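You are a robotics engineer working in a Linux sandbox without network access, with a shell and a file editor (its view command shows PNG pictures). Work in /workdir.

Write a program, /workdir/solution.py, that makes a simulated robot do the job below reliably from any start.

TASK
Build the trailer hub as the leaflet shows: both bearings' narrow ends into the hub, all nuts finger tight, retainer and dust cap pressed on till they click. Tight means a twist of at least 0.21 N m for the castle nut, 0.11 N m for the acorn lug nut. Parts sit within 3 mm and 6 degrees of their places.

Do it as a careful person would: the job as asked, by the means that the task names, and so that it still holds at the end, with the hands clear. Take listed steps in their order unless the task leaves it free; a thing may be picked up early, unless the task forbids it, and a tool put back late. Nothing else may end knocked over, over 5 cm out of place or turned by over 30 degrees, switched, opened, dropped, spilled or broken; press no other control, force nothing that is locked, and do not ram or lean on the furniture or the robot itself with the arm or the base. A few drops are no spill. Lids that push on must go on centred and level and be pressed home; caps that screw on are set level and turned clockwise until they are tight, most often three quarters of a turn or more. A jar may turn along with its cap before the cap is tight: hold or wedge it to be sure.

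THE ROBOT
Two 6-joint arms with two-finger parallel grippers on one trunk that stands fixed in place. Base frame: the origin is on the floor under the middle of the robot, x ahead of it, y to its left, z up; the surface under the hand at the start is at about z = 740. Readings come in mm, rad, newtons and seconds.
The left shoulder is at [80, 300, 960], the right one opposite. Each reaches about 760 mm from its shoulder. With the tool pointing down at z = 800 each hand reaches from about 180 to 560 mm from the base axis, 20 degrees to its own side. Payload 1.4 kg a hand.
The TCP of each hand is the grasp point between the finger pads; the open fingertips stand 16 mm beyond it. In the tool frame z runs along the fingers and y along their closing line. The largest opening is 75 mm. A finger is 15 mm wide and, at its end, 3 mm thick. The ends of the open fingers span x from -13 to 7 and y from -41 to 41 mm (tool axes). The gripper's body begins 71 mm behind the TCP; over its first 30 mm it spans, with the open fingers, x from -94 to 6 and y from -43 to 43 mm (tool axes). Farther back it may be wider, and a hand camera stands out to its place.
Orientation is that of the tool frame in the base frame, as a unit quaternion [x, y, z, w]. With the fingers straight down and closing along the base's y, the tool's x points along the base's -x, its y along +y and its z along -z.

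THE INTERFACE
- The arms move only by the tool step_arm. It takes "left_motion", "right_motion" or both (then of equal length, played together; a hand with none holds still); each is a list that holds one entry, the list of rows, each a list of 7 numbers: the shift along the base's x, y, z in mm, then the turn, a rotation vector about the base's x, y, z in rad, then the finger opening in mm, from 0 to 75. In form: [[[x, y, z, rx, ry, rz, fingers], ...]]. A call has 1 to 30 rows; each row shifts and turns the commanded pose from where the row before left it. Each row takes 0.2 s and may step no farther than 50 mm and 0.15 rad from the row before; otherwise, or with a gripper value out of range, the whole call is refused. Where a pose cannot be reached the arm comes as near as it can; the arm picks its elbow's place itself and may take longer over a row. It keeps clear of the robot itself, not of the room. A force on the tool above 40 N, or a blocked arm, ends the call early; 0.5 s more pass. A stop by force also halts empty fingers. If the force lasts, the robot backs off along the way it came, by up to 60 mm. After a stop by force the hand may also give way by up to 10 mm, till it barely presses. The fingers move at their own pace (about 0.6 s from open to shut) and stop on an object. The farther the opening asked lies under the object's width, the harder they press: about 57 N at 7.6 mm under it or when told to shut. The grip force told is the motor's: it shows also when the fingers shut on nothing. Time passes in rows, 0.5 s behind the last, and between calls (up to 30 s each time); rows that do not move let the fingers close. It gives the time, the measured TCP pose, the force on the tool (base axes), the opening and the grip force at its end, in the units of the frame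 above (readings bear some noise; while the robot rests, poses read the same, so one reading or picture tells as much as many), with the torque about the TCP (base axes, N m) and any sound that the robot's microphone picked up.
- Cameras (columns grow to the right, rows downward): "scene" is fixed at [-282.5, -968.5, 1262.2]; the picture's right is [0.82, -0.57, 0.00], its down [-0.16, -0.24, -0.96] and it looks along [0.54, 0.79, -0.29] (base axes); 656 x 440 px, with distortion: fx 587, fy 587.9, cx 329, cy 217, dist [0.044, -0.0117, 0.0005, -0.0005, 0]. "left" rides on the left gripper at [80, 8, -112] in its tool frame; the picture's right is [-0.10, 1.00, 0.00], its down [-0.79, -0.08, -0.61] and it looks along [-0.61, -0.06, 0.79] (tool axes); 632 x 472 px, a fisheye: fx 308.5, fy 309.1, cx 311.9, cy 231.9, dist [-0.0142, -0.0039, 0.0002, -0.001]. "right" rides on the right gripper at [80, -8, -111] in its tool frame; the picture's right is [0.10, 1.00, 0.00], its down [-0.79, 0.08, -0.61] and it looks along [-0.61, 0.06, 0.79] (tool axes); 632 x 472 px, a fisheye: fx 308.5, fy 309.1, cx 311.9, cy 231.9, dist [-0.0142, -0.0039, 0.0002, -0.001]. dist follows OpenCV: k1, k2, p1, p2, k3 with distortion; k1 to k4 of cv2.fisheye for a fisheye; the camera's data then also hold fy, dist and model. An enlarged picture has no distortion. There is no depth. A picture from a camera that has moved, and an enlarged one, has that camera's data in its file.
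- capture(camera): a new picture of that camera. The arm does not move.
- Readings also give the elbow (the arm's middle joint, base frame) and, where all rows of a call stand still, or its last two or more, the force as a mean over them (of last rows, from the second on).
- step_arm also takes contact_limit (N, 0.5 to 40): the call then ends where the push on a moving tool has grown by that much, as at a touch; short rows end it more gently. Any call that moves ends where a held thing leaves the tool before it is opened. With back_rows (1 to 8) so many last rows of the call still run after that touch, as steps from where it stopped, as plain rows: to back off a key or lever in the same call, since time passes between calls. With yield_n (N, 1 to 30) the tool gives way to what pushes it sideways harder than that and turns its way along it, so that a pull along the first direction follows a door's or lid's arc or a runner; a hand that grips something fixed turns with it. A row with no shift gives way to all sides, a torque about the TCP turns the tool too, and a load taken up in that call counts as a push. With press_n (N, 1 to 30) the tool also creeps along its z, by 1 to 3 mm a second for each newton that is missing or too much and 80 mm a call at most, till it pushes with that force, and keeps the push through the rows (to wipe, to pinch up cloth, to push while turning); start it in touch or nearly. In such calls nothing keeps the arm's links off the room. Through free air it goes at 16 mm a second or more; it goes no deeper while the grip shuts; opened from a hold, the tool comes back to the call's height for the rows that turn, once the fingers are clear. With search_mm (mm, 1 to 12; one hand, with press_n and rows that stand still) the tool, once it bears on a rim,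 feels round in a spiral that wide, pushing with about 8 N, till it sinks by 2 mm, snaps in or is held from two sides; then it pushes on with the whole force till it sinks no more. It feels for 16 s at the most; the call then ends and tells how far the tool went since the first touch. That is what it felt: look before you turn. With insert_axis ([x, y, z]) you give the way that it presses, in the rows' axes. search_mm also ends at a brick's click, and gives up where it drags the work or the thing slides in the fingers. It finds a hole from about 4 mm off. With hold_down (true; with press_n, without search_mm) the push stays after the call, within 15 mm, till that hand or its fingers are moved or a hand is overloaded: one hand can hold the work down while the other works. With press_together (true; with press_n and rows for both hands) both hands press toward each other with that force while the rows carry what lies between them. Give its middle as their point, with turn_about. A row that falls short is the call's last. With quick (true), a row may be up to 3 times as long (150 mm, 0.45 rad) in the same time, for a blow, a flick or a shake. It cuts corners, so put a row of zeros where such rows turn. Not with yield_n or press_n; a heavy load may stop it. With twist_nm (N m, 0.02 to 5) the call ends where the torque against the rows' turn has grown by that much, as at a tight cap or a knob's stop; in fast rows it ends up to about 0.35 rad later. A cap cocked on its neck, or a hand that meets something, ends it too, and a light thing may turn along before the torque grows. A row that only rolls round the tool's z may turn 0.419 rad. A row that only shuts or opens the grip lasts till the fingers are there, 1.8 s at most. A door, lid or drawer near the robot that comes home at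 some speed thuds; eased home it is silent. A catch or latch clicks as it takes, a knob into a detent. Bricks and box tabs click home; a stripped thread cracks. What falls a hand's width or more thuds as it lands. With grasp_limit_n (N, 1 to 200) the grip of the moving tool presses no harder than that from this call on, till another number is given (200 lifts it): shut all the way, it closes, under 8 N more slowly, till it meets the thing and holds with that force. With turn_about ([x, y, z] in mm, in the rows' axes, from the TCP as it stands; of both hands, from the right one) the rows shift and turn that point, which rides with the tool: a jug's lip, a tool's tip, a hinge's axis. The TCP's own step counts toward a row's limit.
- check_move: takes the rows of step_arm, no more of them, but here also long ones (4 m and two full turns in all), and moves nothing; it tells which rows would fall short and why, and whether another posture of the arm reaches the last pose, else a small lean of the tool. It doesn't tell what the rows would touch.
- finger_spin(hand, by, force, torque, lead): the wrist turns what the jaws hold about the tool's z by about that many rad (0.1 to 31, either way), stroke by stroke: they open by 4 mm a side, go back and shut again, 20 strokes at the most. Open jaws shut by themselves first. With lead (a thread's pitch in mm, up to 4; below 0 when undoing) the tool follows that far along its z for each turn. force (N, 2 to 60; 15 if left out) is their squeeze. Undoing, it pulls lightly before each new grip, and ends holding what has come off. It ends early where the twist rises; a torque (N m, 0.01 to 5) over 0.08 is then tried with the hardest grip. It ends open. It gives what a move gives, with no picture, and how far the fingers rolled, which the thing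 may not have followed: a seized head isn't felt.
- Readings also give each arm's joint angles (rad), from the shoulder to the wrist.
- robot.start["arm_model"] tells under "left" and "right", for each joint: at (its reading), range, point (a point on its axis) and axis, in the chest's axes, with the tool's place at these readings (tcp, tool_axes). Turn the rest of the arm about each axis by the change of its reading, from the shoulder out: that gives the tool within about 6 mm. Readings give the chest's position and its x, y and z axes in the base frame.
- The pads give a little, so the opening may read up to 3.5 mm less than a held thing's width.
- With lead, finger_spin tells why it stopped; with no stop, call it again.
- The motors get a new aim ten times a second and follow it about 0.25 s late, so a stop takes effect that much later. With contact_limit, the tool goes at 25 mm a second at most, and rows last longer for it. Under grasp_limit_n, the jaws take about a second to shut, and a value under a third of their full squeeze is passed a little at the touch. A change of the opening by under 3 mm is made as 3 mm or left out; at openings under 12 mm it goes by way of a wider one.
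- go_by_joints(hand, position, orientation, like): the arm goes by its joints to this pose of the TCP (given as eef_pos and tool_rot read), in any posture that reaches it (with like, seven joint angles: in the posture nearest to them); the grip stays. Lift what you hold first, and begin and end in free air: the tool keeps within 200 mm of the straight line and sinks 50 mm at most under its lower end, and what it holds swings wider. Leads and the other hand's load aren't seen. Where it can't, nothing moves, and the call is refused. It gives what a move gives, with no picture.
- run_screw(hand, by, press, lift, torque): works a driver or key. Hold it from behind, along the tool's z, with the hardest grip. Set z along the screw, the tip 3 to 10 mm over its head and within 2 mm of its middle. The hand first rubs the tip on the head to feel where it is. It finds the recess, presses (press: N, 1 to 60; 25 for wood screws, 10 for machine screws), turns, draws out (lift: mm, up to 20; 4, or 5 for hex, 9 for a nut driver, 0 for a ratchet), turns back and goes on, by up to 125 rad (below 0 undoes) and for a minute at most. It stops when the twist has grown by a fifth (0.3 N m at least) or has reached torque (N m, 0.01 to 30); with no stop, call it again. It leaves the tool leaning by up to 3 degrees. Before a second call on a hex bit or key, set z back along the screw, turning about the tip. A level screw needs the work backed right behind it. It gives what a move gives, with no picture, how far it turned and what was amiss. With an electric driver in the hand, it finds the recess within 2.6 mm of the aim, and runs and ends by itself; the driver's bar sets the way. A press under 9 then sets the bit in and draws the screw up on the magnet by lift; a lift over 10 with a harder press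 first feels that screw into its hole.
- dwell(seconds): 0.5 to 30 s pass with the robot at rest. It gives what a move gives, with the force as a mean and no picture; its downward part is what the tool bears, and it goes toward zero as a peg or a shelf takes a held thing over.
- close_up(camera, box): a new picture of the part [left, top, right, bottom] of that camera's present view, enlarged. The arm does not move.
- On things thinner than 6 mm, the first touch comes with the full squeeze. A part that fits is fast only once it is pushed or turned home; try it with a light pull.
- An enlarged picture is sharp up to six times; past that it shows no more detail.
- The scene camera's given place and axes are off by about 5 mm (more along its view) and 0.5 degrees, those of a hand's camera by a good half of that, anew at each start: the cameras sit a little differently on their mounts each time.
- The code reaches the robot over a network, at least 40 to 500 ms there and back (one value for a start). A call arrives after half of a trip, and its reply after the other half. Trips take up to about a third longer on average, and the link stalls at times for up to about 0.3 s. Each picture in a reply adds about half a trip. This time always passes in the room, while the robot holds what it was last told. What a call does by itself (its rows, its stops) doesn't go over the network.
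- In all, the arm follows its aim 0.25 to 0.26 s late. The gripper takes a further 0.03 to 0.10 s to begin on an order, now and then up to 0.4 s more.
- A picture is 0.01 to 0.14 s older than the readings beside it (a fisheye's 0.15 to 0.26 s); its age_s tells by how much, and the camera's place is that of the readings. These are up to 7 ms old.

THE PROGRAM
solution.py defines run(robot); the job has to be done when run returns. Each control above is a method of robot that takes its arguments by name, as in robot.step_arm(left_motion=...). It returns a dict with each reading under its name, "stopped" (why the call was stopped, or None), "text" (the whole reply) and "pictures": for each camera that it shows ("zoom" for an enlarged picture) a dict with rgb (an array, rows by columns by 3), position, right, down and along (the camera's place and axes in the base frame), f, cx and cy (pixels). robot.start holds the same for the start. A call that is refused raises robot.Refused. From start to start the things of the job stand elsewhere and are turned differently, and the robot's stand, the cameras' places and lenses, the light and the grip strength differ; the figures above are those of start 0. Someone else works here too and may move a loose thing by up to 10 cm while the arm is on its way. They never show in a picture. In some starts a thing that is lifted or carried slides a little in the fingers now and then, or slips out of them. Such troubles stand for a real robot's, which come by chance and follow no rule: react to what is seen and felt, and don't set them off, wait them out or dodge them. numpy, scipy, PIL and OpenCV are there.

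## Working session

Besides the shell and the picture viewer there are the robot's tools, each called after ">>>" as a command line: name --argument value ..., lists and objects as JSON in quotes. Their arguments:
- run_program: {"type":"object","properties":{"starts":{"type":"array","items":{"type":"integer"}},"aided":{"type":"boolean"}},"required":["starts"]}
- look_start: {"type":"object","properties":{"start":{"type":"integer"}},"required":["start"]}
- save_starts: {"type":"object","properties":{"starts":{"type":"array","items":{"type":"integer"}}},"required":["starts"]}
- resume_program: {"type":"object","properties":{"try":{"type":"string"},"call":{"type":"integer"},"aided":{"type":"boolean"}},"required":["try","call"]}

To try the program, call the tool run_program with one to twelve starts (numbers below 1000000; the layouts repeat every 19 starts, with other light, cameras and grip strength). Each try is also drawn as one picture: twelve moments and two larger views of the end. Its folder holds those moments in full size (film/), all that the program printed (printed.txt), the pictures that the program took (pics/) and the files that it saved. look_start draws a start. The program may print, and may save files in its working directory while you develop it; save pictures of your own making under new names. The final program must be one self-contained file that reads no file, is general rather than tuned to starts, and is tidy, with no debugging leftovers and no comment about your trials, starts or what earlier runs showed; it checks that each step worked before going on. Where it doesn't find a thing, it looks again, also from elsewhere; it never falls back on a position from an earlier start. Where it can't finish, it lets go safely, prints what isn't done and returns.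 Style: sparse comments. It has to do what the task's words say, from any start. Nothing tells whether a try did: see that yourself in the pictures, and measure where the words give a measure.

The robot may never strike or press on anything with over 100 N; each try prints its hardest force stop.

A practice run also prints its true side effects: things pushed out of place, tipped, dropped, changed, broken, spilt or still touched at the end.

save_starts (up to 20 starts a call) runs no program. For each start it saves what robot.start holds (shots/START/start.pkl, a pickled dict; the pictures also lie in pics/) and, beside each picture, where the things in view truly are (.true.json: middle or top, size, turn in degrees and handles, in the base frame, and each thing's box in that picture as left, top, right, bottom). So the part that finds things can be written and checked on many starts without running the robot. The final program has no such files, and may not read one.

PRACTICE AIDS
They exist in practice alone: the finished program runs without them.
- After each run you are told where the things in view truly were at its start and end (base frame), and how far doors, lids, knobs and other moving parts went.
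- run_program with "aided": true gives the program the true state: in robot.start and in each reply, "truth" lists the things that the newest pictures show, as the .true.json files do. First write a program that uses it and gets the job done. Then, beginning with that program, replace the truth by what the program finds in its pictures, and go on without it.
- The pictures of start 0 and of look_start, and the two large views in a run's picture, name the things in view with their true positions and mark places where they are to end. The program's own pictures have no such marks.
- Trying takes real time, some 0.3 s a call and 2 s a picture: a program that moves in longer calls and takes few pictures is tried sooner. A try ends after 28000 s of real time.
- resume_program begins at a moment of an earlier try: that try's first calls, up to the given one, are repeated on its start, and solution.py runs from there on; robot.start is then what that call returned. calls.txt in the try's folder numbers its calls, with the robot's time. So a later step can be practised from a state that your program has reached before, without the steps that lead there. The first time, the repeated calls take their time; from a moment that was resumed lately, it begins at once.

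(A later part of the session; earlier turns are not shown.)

```bash
cd /workdir; wc src/*; cat src/1_geometry.py src/2_shapes.py src/3_pictures.py
```

```text
    79    234   1846 src/1_geometry.py
   172   1336   9242 src/2_shapes.py
   156   1133   8228 src/3_pictures.py
   297   1735  14031 src/4_arm.py
   119    900   6355 src/5_room.py
    96    774   5994 src/6_job.py
   438   3039  24600 src/6b_survey.py
   407   2715  22477 src/7_skills.py
   401   2841  23093 src/8_fit.py
   291   1615  14439 src/9_run.py
  2456  16322 130305 total
"""Builds the trailer hub on its spindle with two arms and their hand cameras."""
import collections
import contextlib
import functools
import itertools
import math
import re

import cv2
import numpy as np
from scipy.optimize import least_squares
from scipy.spatial import ConvexHull
from scipy.spatial.transform import Rotation

cv2.setNumThreads(1)
X, Y, Z = np.eye(3)
DEGREE = np.pi / 180
TABLE = 740.0
from devtools import log, trace  #dev


def unit(v):
    return v / (np.linalg.norm(v, axis=-1, keepdims=True) + 1e-12)


def turn(vector):
    return Rotation.from_rotvec(vector).as_matrix()


def rotvec(matrix):
    return Rotation.from_matrix(matrix).as_rotvec()


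def angle(a, b):
    return float(np.arccos(np.clip(unit(a) @ unit(b), -1, 1)))


def bearing_of(v):
    return math.atan2(v[1], v[0])


def wrapped(a):
    return (a + np.pi) % (2 * np.pi) - np.pi


def swing(a, b):
    """The least turn that takes direction a to direction b."""
    axis = np.cross(a, b)
    if np.linalg.norm(axis) < 1e-9:
        axis = np.cross(a, X if abs(unit(a)[0]) < 0.9 else Y)
    return turn(unit(axis) * angle(a, b))


class Pose:
    def __init__(self, p=(0, 0, 0), R=None):
        self.p = np.array(p, float)
        self.R = np.eye(3) if R is None else np.array(R, float)

    def __matmul__(self, other):
        if isinstance(other, Pose):
            return Pose(self.p + self.R @ other.p, self.R @ other.R)
        return np.asarray(other, float) @ self.R.T + self.p

    @property
    def inv(self):
        return Pose(-self.R.T @ self.p, self.R.T)

    @property
    def axis(self):
        return self.R[:, 2]

    def shifted(self, d):
        return Pose(self.p + d, self.R)

    def turned(self, R, about=None):
        about = self.p if about is None else about
        return Pose(about + R @ (self.p - about), R @ self.R)


# ---------------------------------------------------------------- shapes

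class Lathe:
    """A surface of revolution; the profile (r, z) runs with the solid on its left."""

    def __init__(self, profile, at=(0, 0), faint=(), step=2.0, solid=True):
        self.at, self.solid = np.array([*at, 0.0]), solid
        profile = np.array(profile, float)
        self.a, self.b = profile[:-1], profile[1:]
        along = unit(self.b - self.a)
        self.normal = np.c_[along[:, 1], -along[:, 0]]
        closed = np.allclose(profile[0], profile[-1])
        rings = []
        for i, (r, z) in enumerate(profile[:-1] if closed else profile):
            if r > 0:
                before = self.normal[i - 1 if i or closed else 0]
                after = self.normal[min(i, len(along) - 1)]
                count = int(np.clip(2 * np.pi * r / step, 12, 90))
                for t in np.arange(count) * 2 * np.pi / count:
                    rings.append([r, z, np.cos(t), np.sin(t), *before, *after, i not in faint])
        self.rings = np.array(rings)
        walls = [(i, (k + 0.5) / n) for i, length in enumerate(np.linalg.norm(self.b - self.a, axis=1))
                 for n in [int(round(length / step))] for k in range(n) if abs(self.normal[i, 0]) > 0.2]
        self.wall = np.array([[*(self.a[i] + s * (self.b[i] - self.a[i])), *self.normal[i]]
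                              for i, s in walls]).reshape(-1, 4)

    def edges(self, eye):
        eye = eye - self.at
        r, z, c, s, r1, z1, r2, z2, sharp = self.rings.T
        out, up = eye[0] * c + eye[1] * s - r, eye[2] - z
        front1, front2 = r1 * out + z1 * up > 0, r2 * out + z2 * up > 0
        keep = (front1 != front2) | ((sharp > 0) & front1)
        points, tangents = [np.c_[r * c, r * s, z][keep]], [np.c_[-s, c, 0 * s][keep]]
        r, z, nr, nz = self.wall.T
        cos = (r - nz / nr * (eye[2] - z)) / (np.hypot(*eye[:2]) + 1e-9)
        keep = (abs(cos) < 0.97) & (nr > 0)
        for sign in (1, -1):
            t = np.arctan2(eye[1], eye[0]) + sign * np.arccos(cos[keep])
            c, s = np.cos(t), np.sin(t)
            points.append(np.c_[(r[keep] + 0.01) * c, (r[keep] + 0.01) * s, z[keep]])
            tangents.append(np.c_[-nz[keep] * c, -nz[keep] * s, nr[keep]])
        return np.vstack(points) + self.at, np.vstack(tangents)

    def hides(self, points, eye):
        if not self.solid:
            return np.zeros(len(points), bool)
        p, d = (points - self.at)[:, None], unit(eye - points)[:, None]
        nr, nz = self.normal.T
        level = abs(nr) < 1e-6
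        gap = (self.normal * self.a).sum(1) - nz * p[..., 2]
        rate = nz * d[..., 2]
        qa = nr ** 2 * (d[..., :2] ** 2).sum(-1) - rate ** 2
        qb = nr ** 2 * (p[..., :2] * d[..., :2]).sum(-1) + gap * rate
        qc = nr ** 2 * (p[..., :2] ** 2).sum(-1) - gap ** 2
        root = qb ** 2 - qa * qc
        hidden = np.zeros(len(points), bool)
        span, far = self.b - self.a, np.linalg.norm(eye - points, axis=1)[:, None]
        with np.errstate(all="ignore"):
            for sign in (1, -1):
                t = np.where(level, gap / rate, (sign * np.sqrt(root) - qb) / qa)
                r = np.hypot(p[..., 0] + t * d[..., 0], p[..., 1] + t * d[..., 1]) - self.a[:, 0]
                z = p[..., 2] + t * d[..., 2] - self.a[:, 1]
                s = (r * span[:, 0] + z * span[:, 1]) / (span ** 2).sum(1)
                hidden |= ((t > 0.4) & (t < far) & (s >= 0) & (s <= 1) & (abs(r * nr + z * nz) < 0.05)).any(1)
        return hidden


class Block:
    """A convex solid given by its corners."""

    def __init__(self, corners, step=2.0, solid=True, drawn=True):
        corners = np.array(corners, float)
        hull = ConvexHull(corners)
        self.corners, self.solid = corners, solid
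        self.planes = np.unique(hull.equations.round(5), axis=0)
        samples = []
        for i, face in enumerate(hull.simplices if drawn else []):
            for k, j in enumerate(hull.neighbors[i]):
                n1, n2 = hull.equations[i, :3], hull.equations[j, :3]
                if j > i and n1 @ n2 < 0.999:
                    a, b = corners[np.delete(face, k)]
                    n = int(np.linalg.norm(b - a) / step)
                    samples += [[*(a + (m + 0.5) / n * (b - a)), *unit(b - a), *n1, *n2] for m in range(n)]
        self.samples = np.array(samples).reshape(-1, 4, 3)

    def edges(self, eye):
        p, tangent, n1, n2 = self.samples.transpose(1, 0, 2)
        keep = (((eye - p) * n1).sum(1) > 0) | (((eye - p) * n2).sum(1) > 0)
        return p[keep], tangent[keep]

    def hides(self, points, eye, margin=-0.05):
        if not self.solid:
            return np.zeros(len(points), bool)
        height = points @ self.planes[:, :3].T + self.planes[:, 3] - margin
        rate = (eye - points) @ self.planes[:, :3].T + 1e-9
        t = -height / rate
        return np.where(rate < 0, t, 0).max(1).clip(0) < np.where(rate > 0, t, 1).min(1).clip(None, 1)


class Squashed:
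    def __init__(self, piece, scale):
        self.piece, self.scale = piece, np.array(scale)

    def edges(self, eye):
        points, tangents = self.piece.edges(eye / self.scale)
        return points * self.scale, unit(tangents * self.scale)

    def hides(self, points, eye):
        return self.piece.hides(points / self.scale, eye / self.scale)


def prism(outline, z0, z1, at=(0, 0), **kw):
    return Block([(x + at[0], y + at[1], z) for x, y in outline for z in (z0, z1)], **kw)


def polygon(radius, n, phase=0.0):
    return [(radius * np.cos(t), radius * np.sin(t)) for t in phase + np.arange(n) * 2 * np.pi / n]


def rectangle(a, b):
    return [(a, b), (-a, b), (-a, -b), (a, -b)]


def outline_of(shape, pose, eye, others=()):
    """The edge points and tangents of a shape that can be seen from eye, in the shape's frame."""
    local = pose.inv @ eye
    points, tangents = map(np.vstack, zip(*(piece.edges(local) for piece in shape)))
    for pieces, where in [(shape, pose), *others]:
        into, seen_from = where.inv @ pose, where.inv @ eye
        for piece in pieces:
            keep = ~piece.hides(into @ points, seen_from)
            points, tangents = points[keep], tangents[keep]
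    return points, tangents


SEAL = [Lathe([(20.2, 0), (25, 0), (25.05, 9.5), (22, 9.8), (20.3, 9.7), (19.3, 8.6), (19.3, 0.9), (20.2, 0)], faint=(5, 6))]
BEARING = [Lathe([(13.87, 0), (21.35, 0), (21.35, 2.1), (19.5, 2.1), (17.5, 13), (17.9, 13), (17.9, 14.6), (13.87, 14.6),
                  (12.85, 13.55), (12.85, 0.95), (13.87, 0)], faint=(3, 4, 5))]
WASHER = [Lathe([(9.9, 0), (18.5, 0), (18.55, 2.5), (18.1, 2.9), (9.9, 2.9), (9.9, 0)], faint=(2,))]
RETAINER = [Lathe([(17.5, 0), (19.85, 0), (19.85, 14), (19.42, 14.6), (9.9, 14.6), (9.9, 12.8), (17.5, 12.8), (17.5, 0)],
                  faint=(2, 5, 6))]
CAP = [Lathe([(23, 0), (24.6, 0), (24.5, 4), (27.4, 4), (27.5, 5.6), (24.5, 5.2), (24.7, 29.7), (23.6, 33.4),
              (12, 35.7), (0, 36)], faint=(2, 3, 6))]
CASTLE = [Block([(x, y, z) for radius, z in ((16.55, 0), (16.55, 11.4), (16, 12.4)) for x, y in polygon(radius, 6)], step=1.2),
          *(prism(polygon(11.4, 6), z, z + 0.1, step=1.2, solid=False) for z in (0, 12.3)),
          *(Block([turn((k + 0.5) * np.pi / 3 * Z) @ [x, y, z] for x in (11.3, 13.65) for y in (-3.85, 3.85)
                   for z in (12.4, 16.2)], step=3.7) for k in range(6))]
LUG = [Lathe([(6.7, 6), (6.7, 0.9), (7.55, 0), (10, 0), (10.5, 0.5), (10.4, 6.2), (6.7, 6)], faint=(0, 4), step=1.5),
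       prism(polygon(11.05, 6), 6.6, 27.5, step=1.2),
       Lathe([(9.35, 27.6), (8.95, 29.8), (7.75, 31.8), (5.5, 33.4), (2.9, 34.4), (0, 34.7)], faint=(1, 2, 3, 4), step=1.5)]
STUDS = np.array([(x, y, 70.5) for x, y in polygon(57.15, 5)])
HUB = [Lathe([(14.6, 0), (29, 0), (29, 44.2), (72, 44.2), (72, 52.3), (28.9, 52.3), (28.9, 60.8), (28.9, 75),
              (25, 74.9), (25, 68.5), (22, 68.5), (22, 60.2), (14.6, 60.2), (14.6, 0)], faint=(0, 2, 5), step=2.5),
       *(Lathe([(6.1, 52.4), (6.1, 69.5), (5.1, 70.5), (0, 70.5)], at=stud[:2], faint=(1, 2)) for stud in STUDS)]
STAND = [prism(rectangle(60, 75), 9.9, 10, step=4), prism(rectangle(60, 75), 0, 9.9, drawn=False),
         prism(rectangle(22, 22), 10, 46, drawn=False), prism(rectangle(38.35, 38.35), 48.2, 48.4, step=4),
         Lathe([(23.1, 52), (23.1, 57.2), (19.1, 57.4), (19.1, 67.8), (12.35, 68), (12.35, 130.9), (9.35, 130.9),
                (9.35, 148.3), (8.5, 149.3), (0, 149.3)], faint=(0, 7)),
         *(Lathe([(5.1, 14.6), (0, 14.6)], at=xy, step=3) for xy in rectangle(49.3, 64.3))]
PEGS = [(x, 85) for x in range(-100, 101, 50)]
BOARD = [prism(rectangle(130, 120), 9.9, 10, step=6), prism(rectangle(130, 120), 0, 9.9, drawn=False),
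         *(Lathe([(5.6, 10), (5.6, 18), (0, 18)], at=xy, step=1.5) for xy in PEGS)]


def fingers(opening):
    tip = [(x, y, 16) for x in (-3.5, 7.3) for y in (-0.1, 2.87)]
    root = [(x, y, -4) for x in (-23, 7.3) for y in (0.2, 6.35)]
    rest = [(x, y, -70) for x in (-79, 7.3) for y in (1.5, 20)]
    return [Block([(x, side * (opening / 2 + y), z) for x, y, z in corners], step=0.8, drawn=drawn)
            for side in (1, -1) for corners, drawn in ((tip + root, True), (root + rest, False))]


# ---------------------------------------------------------------- pictures

class Picture:
    """A picture with its camera at pose (x right, y down, z along the view)."""

    def __init__(self, data, pose):
        self.rgb, self.pose = np.ascontiguousarray(data["rgb"]), pose
        self.f = np.array([data["f"], data.get("fy", data["f"])])
        self.centre = np.array([data["cx"], data["cy"]])
        self.dist = data["dist"] if data.get("model") == "fisheye" else None

    def project(self, points):
        v = self.pose.inv @ points
        if self.dist is None:
            return self.centre + self.f * v[..., :2] / np.maximum(v[..., 2:], 1e-3)
        r = np.hypot(v[..., 0], v[..., 1]) + 1e-9
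        t = np.arctan2(r, v[..., 2])
        k = self.dist
        t = np.where(t < 1.05, t * (1 + t * t * (k[0] + t * t * (k[1] + t * t * (k[2] + t * t * k[3])))), 9)
        return self.centre + self.f * v[..., :2] * (t / r)[..., None]

    def sample(self, points, grain):
        """The colours at an array of points about grain mm apart, and where they are known."""
        uv = self.project(points).astype(np.float32)
        shrink = grain * self.f[0] / np.linalg.norm(points[len(points) // 2, points.shape[1] // 2] - self.pose.p)
        rgb = cv2.GaussianBlur(self.rgb, (0, 0), 0.45 * shrink) if shrink > 1.3 else self.rgb
        known = ((uv > 1) & (uv < np.array(rgb.shape[1::-1]) - 2)).all(-1)
        return cv2.remap(rgb, uv, None, cv2.INTER_LINEAR, borderMode=cv2.BORDER_REPLICATE), known


class Patch:
    """The part of a picture round a point, seen squarely, at grain mm a pixel."""

    def __init__(self, picture, point, half, grain, gain=1.0):
        eye = picture.pose.p
        self.pose = Pose(eye, swing(picture.pose.axis, point - eye) @ picture.pose.R)
        distance = np.linalg.norm(point - eye)
        self.grain, self.f, self.half = grain, distance / grain, int(half / grain)
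        u, v = np.meshgrid(*2 * [np.arange(-self.half, self.half + 1) * grain])
        self.rgb, self.known = picture.sample(self.pose @ np.dstack([u, v, 0 * u + distance]), grain)
        tone = cv2.GaussianBlur(np.log(self.rgb.astype(np.float32) + 20), (0, 0), 0.8)
        gx, gy = (cv2.Sobel(tone, -1, i, 1 - i, scale=1 / 8) for i in (1, 0))
        self.tensor = np.dstack([(a * b).sum(2) for a, b in ((gx, gx), (gx, gy), (gy, gy))])
        self.tensor *= self.known[..., None] * np.float32(gain ** 2)

    def project(self, points, tangents):
        v, t = self.pose.inv @ points, tangents @ self.pose.R
        xy = v[:, :2] / v[:, 2:]
        along = unit(t[:, :2] - xy * t[:, 2:])
        return self.half + self.f * xy, np.c_[-along[:, 1], along[:, 0]], v

    def covers(self, uv):
        i = np.clip(uv.round().astype(int), 0, 2 * self.half)
        return self.known[i[:, 1], i[:, 0]] & (abs(uv - self.half).max(1) < self.half - 1)

    @staticmethod
    def across(tensor, nx, ny):
        xx, xy, yy = np.moveaxis(tensor, -1, 0)
        energy = xx * nx * nx + 2 * xy * nx * ny + yy * ny * ny
        return np.sqrt(np.maximum(energy - 4 * (xx + yy - energy), 0))

    def profiles(self, uv, normal, offsets):
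        at = (uv[:, None] + normal[:, None] * offsets[:, None]).astype(np.float32)
        return self.across(cv2.remap(self.tensor, at, None, cv2.INTER_LINEAR), normal[:, :1], normal[:, 1:])

    def responses(self):
        if not hasattr(self, "maps"):
            t = np.arange(12) * np.pi / 12
            self.maps = np.array([cv2.GaussianBlur(edginess(self.across(self.tensor, np.cos(a), np.sin(a)), 0.05),
                                                   (0, 0), 0.8) for a in t], np.float32)
        return self.maps


def edginess(strength, half=0.03):
    return strength ** 2 / (strength ** 2 + half ** 2)


def search(patch, shape, pose, reach, others=(), count=1, samples=150):
    """Slide a shape across the patch by up to reach mm; gives the best (score, pose) pairs."""
    points, tangents = outline_of(shape, pose, patch.pose.p, others)
    if len(points) < 12:
        return []
    pick = np.linspace(0, len(points) - 1, min(samples, len(points))).astype(int)
    uv, normal, _ = patch.project(pose @ points[pick], tangents[pick] @ pose.R.T)
    n = max(1, int(reach / patch.grain))
    bins = np.round(np.arctan2(normal[:, 1], normal[:, 0]) / np.pi * 12).astype(int) % 12
    maps, total = patch.responses(), np.zeros((2 * n + 1, 2 * n + 1), np.float32)
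    for (u, v), b in zip(uv.round().astype(int).tolist(), bins):
        u0, v0 = max(0, n - u), max(0, n - v)
        part = maps[b, max(0, v - n):max(0, v + n + 1), max(0, u - n):max(0, u + n + 1)]
        total[v0:v0 + part.shape[0], u0:u0 + part.shape[1]] += part
    peaks = np.argwhere(total == cv2.dilate(total, np.ones((5, 5))))
    peaks = peaks[np.argsort(-total[tuple(peaks.T)])[:count]]
    scale = (patch.pose.inv @ pose.p)[2] / patch.f
    return [(total[v, u] / len(pick), pose.shifted(patch.pose.R @ [u - n, v - n, 0] * scale)) for v, u in peaks]


def refine(patch, shape, pose, prior, slack, others=(), reaches=(5, 4, 3, 2, 2)):
    """Pull a shape's edges onto those of the patch, held to prior within slack (mm, rad)."""
    stiff = np.repeat(1 / np.array(slack, float) ** 2, 3)
    points, tangents = outline_of(shape, pose, patch.pose.p, others)
    if len(points) < 12:
        return pose
    for reach in reaches:
        uv, normal, v = patch.project(pose @ points, tangents @ pose.R.T)
        offsets = np.arange(-reach - 1, reach + 1.1, 0.5)
        g = patch.profiles(uv, normal, offsets)
        left, mid, right = g[:, :-2], g[:, 1:-1], g[:, 2:]
        shift = offsets[1:-1] + 0.25 * (left - right) / np.minimum(left - 2 * mid + right, -1e-9)
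        worth = edginess(mid) * ((mid > left) & (mid >= right))
        shift = np.where(worth > 0, shift, 99)
        push = patch.f / v[:, 2:] * np.c_[normal, -(normal * v[:, :2]).sum(1) / v[:, 2]] @ patch.pose.R.T
        J = np.c_[push, np.cross(points @ pose.R.T, push)]
        off = np.r_[pose.p - prior.p, rotvec(pose.R @ prior.R.T)]
        step = np.zeros(6)
        for width in (0.7 * reach, 0.5 * reach, 0.4 * reach):
            w = worth * np.exp(-0.5 * ((shift - (J @ step)[:, None]) / width) ** 2)
            w /= (w.sum(1, keepdims=True) + 0.15) * (2 * width) ** 2
            step = np.linalg.solve(J.T * w.sum(1) @ J + np.diag(stiff), J.T @ (w * shift).sum(1) - stiff * off)
        pose = Pose(pose.p + step[:3], turn(step[3:]) @ pose.R)
    return pose


def match(patch, shape, pose, others=()):
    """The share of a shape's visible edges that lie on edges of the patch, and their number."""
    points, tangents = outline_of(shape, pose, patch.pose.p, others)
    uv, normal, _ = patch.project(pose @ points, tangents @ pose.R.T)
    inside = patch.covers(uv)
    if inside.sum() < 12:
        return 0.0, 0
    g = patch.profiles(uv[inside], normal[inside], np.arange(-2, 2.1, 0.5))
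    peak = g[:, 2:-2].max(1)
    return float((edginess(peak) * (peak >= g.max(1) * 0.97)).mean()), int(inside.sum())


def locate(picture, kind, guesses, reach, slack, others=(), tries=3):
    """The pose near one of the guesses at which a kind of thing best fits the picture, and how well."""
    middle = kind.middle * Z
    coarse = Patch(picture, guesses[0] @ middle, kind.span + reach + 4, 2.4 * kind.grain, kind.gain)
    hits = [(score, pose, guess) for guess in guesses
            for score, pose in search(coarse, kind.shape, guess, reach, others, count=2)]
    best, fine = (None, 0.0), None
    for _, pose, guess in sorted(hits, key=lambda hit: -hit[0])[:tries]:
        prior = Pose(pose.p, guess.R)
        pose = refine(coarse, kind.shape, pose, prior, slack, others, (4, 3, 2, 2))
        if fine is None or np.linalg.norm(pose.p - anchor) > 4:
            fine, anchor = Patch(picture, pose @ middle, kind.span + 8, kind.grain, kind.gain), pose.p
        pose = refine(fine, kind.shape, pose, prior, slack, others, (4, 3, 2))
        score = match(fine, kind.shape, pose, others)[0]
        if score > best[1]:
            best = pose, score
            shown = fine  #dev
    if best[0] is not None: trace(kind.name, shown, [(kind.shape, best[0], others)], best[1])  #dev
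    return best
```

```bash
cd /workdir; cat src/4_arm.py src/5_room.py
```

```text
# ---------------------------------------------------------------- arms

DOWN = np.diag([-1.0, 1, -1])
PINCH = np.array([2.0, 0, 11])
LOWEST = np.array([-2.58, -1.53, 0.04, -1.53, 0.04, -2.05])
HIGHEST = np.array([3.01, 2.05, 3.05, 1.53, 3.10, 2.05])
EASY = np.maximum(LOWEST, [-9, -0.65, 0.55, -1.48, 0.3, -9]), np.minimum(HIGHEST, [9, 9, 9, 1.48, 2.84, 9])
STEADY_ELBOW = 0.74
STIFFNESS = np.array([75, 75, 75, 20, 10, 10])
SAG = np.array([0, 2, 3, 0, 0, 0]) / 1000
LINKS = np.array([[0, 0, 0], [20, 0, 0], [0, 0, 264], [245, 0, 60], [74, 0, 0], [0, 0, 0]])
AXES = (2, 1, 1, 1, 2, 0)
HOME = np.array([0, 0.46, 1.63, 1.04, 1.57, 0])
PARKED = np.array([-0.5, -0.35, 1.6, 0.9, 1.57, 0])


class Trouble(Exception):
    """A step did not go as meant and has to be taken up anew."""


def about(axis, a):
    R, i, j = np.zeros(np.shape(a) + (3, 3)), (axis + 1) % 3, (axis + 2) % 3
    R[..., axis, axis], R[..., j, i], R[..., i, j] = 1, np.sin(a), -np.sin(a)
    R[..., i, i] = R[..., j, j] = np.cos(a)
    return R


def shoulder(side):
    return np.array([60, 300 * side, 960.0])


def senses(side):
    return np.array([-side, 1, 1, 1, side, -side])


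def frames(side, q):
    """The place and axes of each joint and, last, of the tool; q may hold many postures."""
    turns = (q - np.array([0, 0, 1, 0, 1, 0]) * np.pi / 2) * senses(side)
    chain = [(shoulder(side), np.eye(3))]
    for k, (link, axis) in enumerate(zip(LINKS, AXES)):
        p, R = chain[-1]
        chain.append((p + R @ link, R @ about(axis, turns[..., k])))
    p, R = chain[-1]
    return chain[1:] + [(p + R @ [166.3, 0, -44], R @ about(1, np.pi / 2))]


def forward(side, q):
    return Pose(*frames(side, q)[-1])


def jacobian(side, q, point):
    joints = frames(side, q)[:6]
    axes = np.array([R[:, axis] * sense for (_, R), axis, sense in zip(joints, AXES, senses(side))])
    return np.hstack([np.cross(axes, point - np.array([p for p, _ in joints])), axes]).T


def friction(side, q):
    """How far each joint lags behind its aim; the more, the more of the gripper's weight it bears."""
    lever = abs(jacobian(side, q, forward(side, q) @ [-40, 0, -100])[2])
    return ([5.3, 0, 12, 9.8, 7.3, 9.4] + lever * [0, 0.054, 0.016, 0.07, 0.3, 0]) / 1000


def inverse(side, pose):
    """The joint angles for a tool pose; out of reach, the elbow's angle falls below its range."""
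    w = pose @ [-44, 0, -166.3] - shoulder(side)
    yaw = math.atan2(w[1], w[0])
    M = about(2, -yaw) @ pose.R @ about(1, -np.pi / 2)
    pitch = math.atan2(-M[2, 0], M[0, 0])
    x, z = math.hypot(w[0], w[1]) - 20 - 74 * math.cos(pitch), w[2] + 74 * math.sin(pitch)
    forearm = math.hypot(245, 60)
    cos = (x * x + z * z - 264 ** 2 - forearm ** 2) / (2 * 264 * forearm)
    bend = math.acos(max(cos, -1)) if cos < 1 else -math.acosh(cos)
    lift = math.atan2(x, z) - math.atan2(forearm * math.sin(bend), 264 + forearm * math.cos(bend))
    elbow = bend + math.atan2(60, 245)
    return np.array([-side * yaw, lift, elbow, pitch - lift - elbow + np.pi / 2,
                     side * math.asin(np.clip(M[1, 0], -1, 1)) + np.pi / 2, -side * math.atan2(-M[1, 2], M[1, 1])])


def ease(q):
    """How far a posture is from the joints' stops, the stretched elbow and the folded wrist."""
    return np.minimum(q - EASY[0], EASY[1] - q).min(-1)


def tool_axes(heading, lean):
    """Pointing down and, by lean, out toward heading; the camera stays behind."""
    return about(2, heading) @ about(1, -lean) @ DOWN


def between(a, b, step=25.0):
    d, r = b.p - a.p, rotvec(b.R @ a.R.T)
    n = int(max(np.linalg.norm(d) / step, np.linalg.norm(r) / 0.12)) + 1
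    return [Pose(a.p + t * d, turn(t * r) @ a.R) for t in np.arange(1, n + 1) / n]


def camera_of(data):
    u, _, v = np.linalg.svd(np.array([data["right"], data["down"], data["along"]]).T)
    return Pose(data["position"], u @ v)


class Hand:
    """One arm with its gripper and camera. Its aims lead the joints by as much as friction holds them back."""

    def __init__(self, robot, name):
        self.robot, self.name, self.side = robot, name, 1 if name == "left" else -1
        self.reply, self.lens = robot.start, robot.start["pictures"][name]
        self.read = np.delete(self.reply[name + "_joint angles"], 2)
        self.offsets, self.local, self.shift = np.zeros(6), np.zeros(6), np.zeros(3)
        self.trail = {1: np.zeros(6), -1: np.zeros(6)}
        self.mount = self.given = forward(self.side, self.read).inv @ camera_of(self.lens)
        self.resume(self.read, adrift=True)
        self.opening, self.held, self.hold, self.clicks = 75.0, None, None, 0

    def forward(self, q):
        return forward(self.side, q).shifted(self.shift)

    def inverse(self, pose):
        return inverse(self.side, pose.shifted(-self.shift))

    def jacobian(self, point):
        return jacobian(self.side, self.q, self.pose @ point - self.shift)

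    @property
    def q(self):
        return self.read + self.offsets + self.local

    @property
    def pose(self):
        return self.forward(self.q)

    @property
    def width(self):
        return self.reply[self.name + "_gripper_width"]

    @property
    def force(self):
        return np.array(self.reply[self.name + "_ft_force"])

    def torque(self, point):
        return self.reply[self.name + "_ft_torque"] + np.cross(self.pose.p - point, self.force) / 1000

    @property
    def part(self):
        return self.pose @ self.hold

    def register(self, seen, known):
        """Bend the joints' offsets, for the work at this spot, so that a point is seen where it is known to be."""
        self.local = self.local + np.linalg.solve(self.jacobian(self.pose.inv @ seen), np.r_[known - seen, 0, 0, 0])

    def balanced(self, q, force=np.zeros(3), point=PINCH):
        """The aim at which the arm rests at a posture with its load, and bears on a point with a force."""
        tool = forward(self.side, q)
        torque = jacobian(self.side, q, tool @ point)[:3].T @ force
        if self.held:
            torque += jacobian(self.side, q, tool @ self.hold @ (self.held.kind.middle * Z))[2] * self.held.kind.weight
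        return q - self.offsets - self.local - SAG + torque / 1000 / STIFFNESS

    def call(self, control, **arguments):
        try:
            self.reply = getattr(self.robot, control)(**arguments)
        except self.robot.Refused as refusal:
            raise Trouble(str(refusal))
        self.read = np.delete(self.reply[self.name + "_joint angles"], 2)
        for sound in re.findall("snap|click|pop", "".join(re.findall("^heard.*", self.reply["text"], re.M))):
            self.clicks = max(0, self.clicks + (-1 if sound == "pop" else 1))
        odd = [l for l in self.reply['text'].splitlines() if not l.startswith(('time_s', 'left_', 'right_', 'chest', 'truth', 'left joints allow', 'right joints allow'))]  #dev
        if odd: log('   !', odd)  #dev

    def resume(self, aim, adrift):
        self.aim, self.command, self.adrift = aim, forward(self.side, aim), adrift

    def send(self, aims, **options):
        rows, commands, pace = [], [self.command], 3 if options.get("quick") else 1
        before = self.read  #dev
        for goal in (forward(self.side, aim) for aim in aims):
            size = max(np.linalg.norm(goal.p - commands[-1].p) / 49, np.linalg.norm(rotvec(goal.R @ commands[-1].R.T)) / 0.147)
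            for left in range(int(size / pace) + 1, 0, -1):
                # The robot rounds its rows; what is lost that way is made up for in the next.
                d, r = ((goal.p - commands[-1].p) / left).round(1), (rotvec(goal.R @ commands[-1].R.T) / left).round(3)
                commands.append(commands[-1].shifted(d).turned(turn(r)))
                rows.append([*d.tolist(), *r.tolist(), float(self.opening)])
        for k in range(0, len(rows), 30):
            self.call("step_arm", **{self.name + "_motion": [rows[k:k + 30]]}, **options)
            if self.reply["stopped"] or "short" in self.reply["text"]:
                self.resume(self.read, adrift=True)
                raise Trouble(self.reply["stopped"] or "the arm fell short")
            self.command = commands[:k + 31][-1]
        import devtools; devtools.moved(self, before, aims)  #dev
        self.aim = np.array(aims[-1])

    def anchor(self):
        """In free air, make the commanded pose known again."""
        if self.adrift:
            aim = self.balanced(self.q)
            pose = forward(self.side, aim)
            with contextlib.suppress(Trouble):
                self.call("go_by_joints", hand=self.name, position=pose.p.tolist(),
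                          orientation=Rotation.from_matrix(pose.R).as_quat().tolist(), like=np.insert(aim, 2, 0).tolist())
                self.resume(aim, adrift=False)

    def lead(self, q, way):
        """How far the aims have to lie beyond a posture that each joint nears in a way from -1 to 1."""
        return way * friction(self.side, q) + abs(way) * np.where(way > 0, self.trail[1], self.trail[-1])

    def learn(self, q, way):
        """Note by how much the joints have missed a posture after a move through free air."""
        for sense, trail in self.trail.items():
            trail += (way == sense) * 0.35 * np.clip(q - self.q, -0.01, 0.01) - (way == -sense) * trail / 2
            trail.clip(-0.02, 0.02, out=trail)

    def follow(self, postures, wait=0, rest=2, force=np.zeros(3), **options):
        last, way, aims = self.q, np.zeros(6), []
        for q in postures:
            moves = abs(q - last) > 0.0015
            way, last = np.where(moves, np.sign(q - last), way), np.where(moves, q, last)
            aims.append(np.clip(self.balanced(q, force) + self.lead(q, way), LOWEST, HIGHEST))
        self.send([self.aim, self.balanced(self.q)][:wait] + aims + aims[-1:] * rest, **options)
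        if rest > 1 and not force.any():
            self.learn(postures[-1], way)

    def line(self, goal, step=25.0, **options):
        postures = [self.inverse(pose) for pose in between(self.pose, goal, step)]
        if ease(np.array(postures)).min() < -0.1:
            raise Trouble("out of reach")
        self.follow(postures, **options)

    def settle(self, goal, point=PINCH, weights=(1, 1, 0.5), rounds=5):
        """Trim the pose with as few joints as will do, for each that moves stops a little astray."""
        scale, extra = np.array([*weights, 45, 45, 25]), np.zeros(6)
        for _ in range(rounds):
            pose = self.pose
            miss = scale * np.r_[goal @ point - pose @ point, rotvec(goal.R @ pose.R.T)]
            J = scale[:, None] * self.jacobian(point)
            best = (miss @ miss - 0.15, np.zeros(6))
            for used in itertools.product((0, 1), repeat=6):
                step = np.linalg.lstsq(J * used, miss, rcond=None)[0]
                scatter = (J * used * (0.0013 + 0.08 * abs(step))) ** 2
                if ease(self.q + step) > min(-0.08, ease(self.q)):
                    best = min(best, (((miss - J @ step) ** 2).sum() + scatter.sum(), step), key=lambda b: b[0])
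            step = best[1]
            log('   settle', miss, step * 1e3)  #dev
            if abs(step).max() < 1e-6:
                return
            q = self.q + step
            way = np.sign(step) * (abs(step) > 0.002)
            self.send([self.balanced(q) + extra + self.lead(q, np.tanh(step / 0.002))] * 2)
            extra = np.clip(extra + abs(way) * 0.4 * (q - self.q), -0.012, 0.012)
            self.learn(q, way)

    def push(self, force, point):
        """Bear down on something with a force."""
        give = np.linalg.solve(self.jacobian(point), np.r_[-Z, 0, 0, 0])
        start, end = self.aim, self.balanced(self.q, -force * Z, point) + friction(self.side, self.q) * np.tanh(give / 0.0007)
        self.send([(start + end) / 2, end, end, end])

    def drift(self, point):
        """How a point of the tool moves, and the tool turns, for each mm that the shoulder alone lowers it."""
        column = self.jacobian(point)[:, 1]
        return column / -column[2]

    def dip(self, depth, point, force=2.0):
        """Go down by the shoulder alone, so that no other joint strays."""
        joint = np.eye(6)[1]
        step = joint * depth / -self.jacobian(point)[2, 1]
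        lead = self.lead(self.q, joint) + joint * 0.001
        self.send([self.balanced(self.q + share * step, -force * Z, point) + lead for share in (0.5, 1, 1, 1)])

    def relax(self):
        self.send([self.balanced(self.q)])

    def grip(self, opening, squeeze=200):
        self.opening = float(np.clip(opening, 0, 75))
        self.send([self.aim] * 3, grasp_limit_n=squeeze)

    @property
    def eye(self):
        return self.pose @ self.mount

    def look(self, *spots):
        """A picture: the whole view, or enlarged to take in the spots (point, radius)."""
        if spots:
            view, corners = Picture(self.lens, self.eye), []
            for point, radius in spots:
                half = view.f[0] * radius / np.linalg.norm(point - view.pose.p)
                corners += [view.project(point) + half, view.project(point) - half]
            size = np.array(view.rgb.shape[1::-1])
            low = np.clip(np.min(corners, 0), 0, size - 60)
            box = [*low, *np.clip(np.max(corners, 0), low + 60, size)]
        if spots and max(box[2] - box[0], box[3] - box[1]) < 380:
            reply = self.robot.close_up(camera=self.name, box=[int(b) for b in box])
        else:
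            reply = self.robot.capture(camera=self.name)
        data = reply["pictures"].get("zoom") or reply["pictures"][self.name]
        self.read = inverse(self.side, camera_of(data) @ self.given.inv)
        import devtools; devtools.keep(dict(data=data, side=self.side, read=self.read, offsets=self.offsets + self.local, shift=self.shift, hold=self.held and (self.hold.p, self.hold.R), mount=(self.mount.p, self.mount.R), width=self.width, truth=reply.get('truth'), t=self.reply['time_s'])); self.truth = reply.get('truth')  #dev
        return Picture(data, self.eye)


# ---------------------------------------------------------------- things and free room

class Kind:
    def __init__(self, name, shape, radius, height, width=None, pinch=6.0, sides=0, grain=0.25, gain=1.0, weight=0.0):
        self.name, self.shape, self.radius, self.height = name, shape, radius, height
        self.width, self.pinch, self.sides, self.grain, self.gain = width or 2 * radius, pinch, sides, grain, gain
        self.middle, self.span, self.weight = height / 2, math.hypot(radius, height / 2), weight

    def spins(self, pose):
        """The poses that look different when the thing is turned about its axis."""
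        return [pose @ Pose(R=about(2, a)) for a in (np.arange(6) * np.pi / 3 / self.sides if self.sides else [0.0])]

    def nearest(self, pose, like):
        """Of the poses that look the same, the one most like another."""
        if not self.sides:
            return Pose(pose.p, swing(like.axis, pose.axis) @ like.R)
        return max((pose @ Pose(R=about(2, 2 * np.pi * k / self.sides)) for k in range(self.sides)),
                   key=lambda same: same.R[:, 0] @ like.R[:, 0])

    def posed(self, centre, axis, spin=0.0):
        """The pose with this middle and axis; unspun, its y is level."""
        R = about(2, bearing_of(axis)) @ about(1, angle(axis, Z)) @ about(2, spin)
        return Pose(centre - self.middle * R[:, 2], R)

    def rise(self, axis):
        """How high the middle lies over the lowest point."""
        return self.middle * abs(axis[2]) + min(self.radius, self.width / 2 + 0.3) * math.hypot(*axis[:2])


def upended(shape, height):
    return [Lathe(np.vstack([piece.a, piece.b[-1:]])[::-1] * [1, -1] + [0, height], faint=(5, 6, 7))
            for piece in shape]


seal = Kind("grease seal", SEAL, 25, 9.6)
inner = Kind("inner bearing", BEARING, 21.4, 14.6)
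outer = Kind("outer bearing", upended(BEARING, 14.6), 21.4, 14.6, pinch=14.5)
hub = Kind("hub", HUB, 72, 75, width=57.8, pinch=63, sides=5, grain=0.45, weight=7)
washer = Kind("washer", WASHER, 18.5, 2.9, pinch=3)
castle = Kind("castle nut", CASTLE, 16.5, 16.2, width=28.6, pinch=8, sides=6, grain=0.2)
retainer = Kind("retainer", RETAINER, 19.9, 14.6, pinch=10)
cap = Kind("dust cap", CAP, 27.5, 36, width=49, pinch=20)
lug = Kind("lug nut", LUG, 11, 34.7, width=19.1, pinch=20, sides=6, grain=0.2, gain=1.8)
stand = Kind("stand", STAND, 96, 149.3, sides=2, grain=0.5)
board = Kind("board", BOARD, 177, 18, sides=1, grain=1.0)


class Thing:
    def __init__(self, kind, pose):
        self.kind, self.pose, self.evidence = kind, pose, 999.0

    @property
    def centre(self):
        return self.pose @ (self.kind.middle * Z)

    def solids(self):
        kind, axis, p, yaw = self.kind, self.pose.axis, self.pose.p, bearing_of(self.pose.R[:, 0])
        if kind is stand:
            return [solid(p, 0, 10, (60, 75), yaw), solid(p, 0, 52, (24, 24), yaw), solid(p + 44 * Z, 0, 7, (39, 39), yaw),
                    solid(p, 23.2, 58), solid(p, 19.1, 68), solid(p, 12.5, 131), solid(p, 9.4, 149.3),
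                    *(solid(self.pose @ [x, y, 0], 6, 15) for x, y in rectangle(49.3, 64.3))]
        if kind is board:
            return [solid(p, 0, 10, (130, 120), yaw), solid(self.pose @ [85, 10, 0], 0, 18, (5, 13), yaw),
                    *(solid(self.pose @ [x, y, 0], 6, 18) for x, y in PEGS)]
        if kind is hub and axis[2] > 0.97:
            return [solid(p, 29, 75), solid(p + 44 * Z, 72, 9), *(solid(top - 18 * Z, 6.5, 18) for top in self.pose @ STUDS)]
        level, rise = math.hypot(*axis[:2]), kind.rise(axis)
        if level > 0.8:
            return [solid(self.centre - rise * Z, 0, 2 * rise, (kind.middle, kind.radius), bearing_of(axis))]
        radius = kind.width / 2 if kind is cap and self.pose.p[2] > TABLE + 100 else kind.radius
        return [solid(self.centre - rise * Z, radius + kind.middle * level / 2, 2 * rise)]


def solid(foot, radius, height, half=(0, 0), yaw=0.0):
    """An upright box with rounded corners."""
    return [*foot[:2], math.cos(yaw), math.sin(yaw), *half, radius, foot[2], foot[2] + height]


def gaps(balls, solids):
    """The least room between each set of balls (x, y, z, radius) and the solids or the table."""
    x, y, z, radius = np.moveaxis(balls[..., None].astype(np.float32), -2, 0)
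    cx, cy, c, s, a, b, r, z0, z1 = np.array(solids, np.float32).T
    u, v = abs((x - cx) * c + (y - cy) * s) - a, abs((y - cy) * c - (x - cx) * s) - b
    out = np.hypot(u.clip(0), v.clip(0)) + np.maximum(u, v).clip(None, 0) - r
    over = np.maximum(z0 - z, z - z1)
    distance = np.hypot(out.clip(0), over.clip(0)) + np.maximum(out, over).clip(None, 0)
    return (distance - radius).min((-1, -2))


def gripper_balls(side, opening):
    rows = ((14.8, -5.5, 3, 1.5), (8, -10, 3, 2.2), (0, -16, 4, 2.9), (-12, -25, 4, 4.5), (-27, -37, 4, 6.5),
            (-45, -58, 4, 8.5), (-62, -84, 5, 10))
    return np.array([(x, way * (opening / 2 + r), z, r) for z, back, n, r in rows
                     for x in np.linspace(back, 7.3 - r, n) for way in (1, -1)]
                    + [(x, y, -70, 9) for x in np.linspace(-85, -2, 6) for y in np.linspace(-34, 34, 7)]
                    + [(-44, 0, -112, 34), (-44, 0, -166, 42), (80, 8 * side, -111, 19)]
                    + [(x, 4 * side, -111, 8) for x in (5, 25, 45)])


def part_balls(kind, hold):
    rings = [(29, 0), (29, 30), (72, 48), (50, 48)] if kind is hub else [(kind.radius, 0), (kind.radius, kind.height)]
    points = [(x, y, z) for radius, z in rings for x, y in polygon(radius, 14 if kind is hub else 8)]
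    return np.c_[hold @ (points + [(0, 0, 0)]), np.zeros(len(points) + 1)]


def arm_balls(hand, postures, tool):
    chain = frames(hand.side, np.atleast_2d(postures))
    (elbow, _), (wrist, _), (p, R) = chain[2], chain[3], chain[-1]
    forearm = elbow[:, None] + np.linspace(0, 1, 6)[:, None] * (wrist - elbow)[:, None]
    points = np.concatenate([p[:, None] + tool[:, :3] @ R.transpose(0, 2, 1), forearm], 1)
    return np.dstack([points + hand.shift, np.tile(np.r_[tool[:, 3], [45] * 6], (len(points), 1))])


def sweep(corners, step=0.05):
    """Postures along straight joint moves from corner to corner."""
    return np.vstack([np.linspace(a, b, int(abs((b - a) * [2, 2, 2, 1, 1, 1]).max() / step) + 2)[1:]
                      for a, b in zip(corners, corners[1:])])
```

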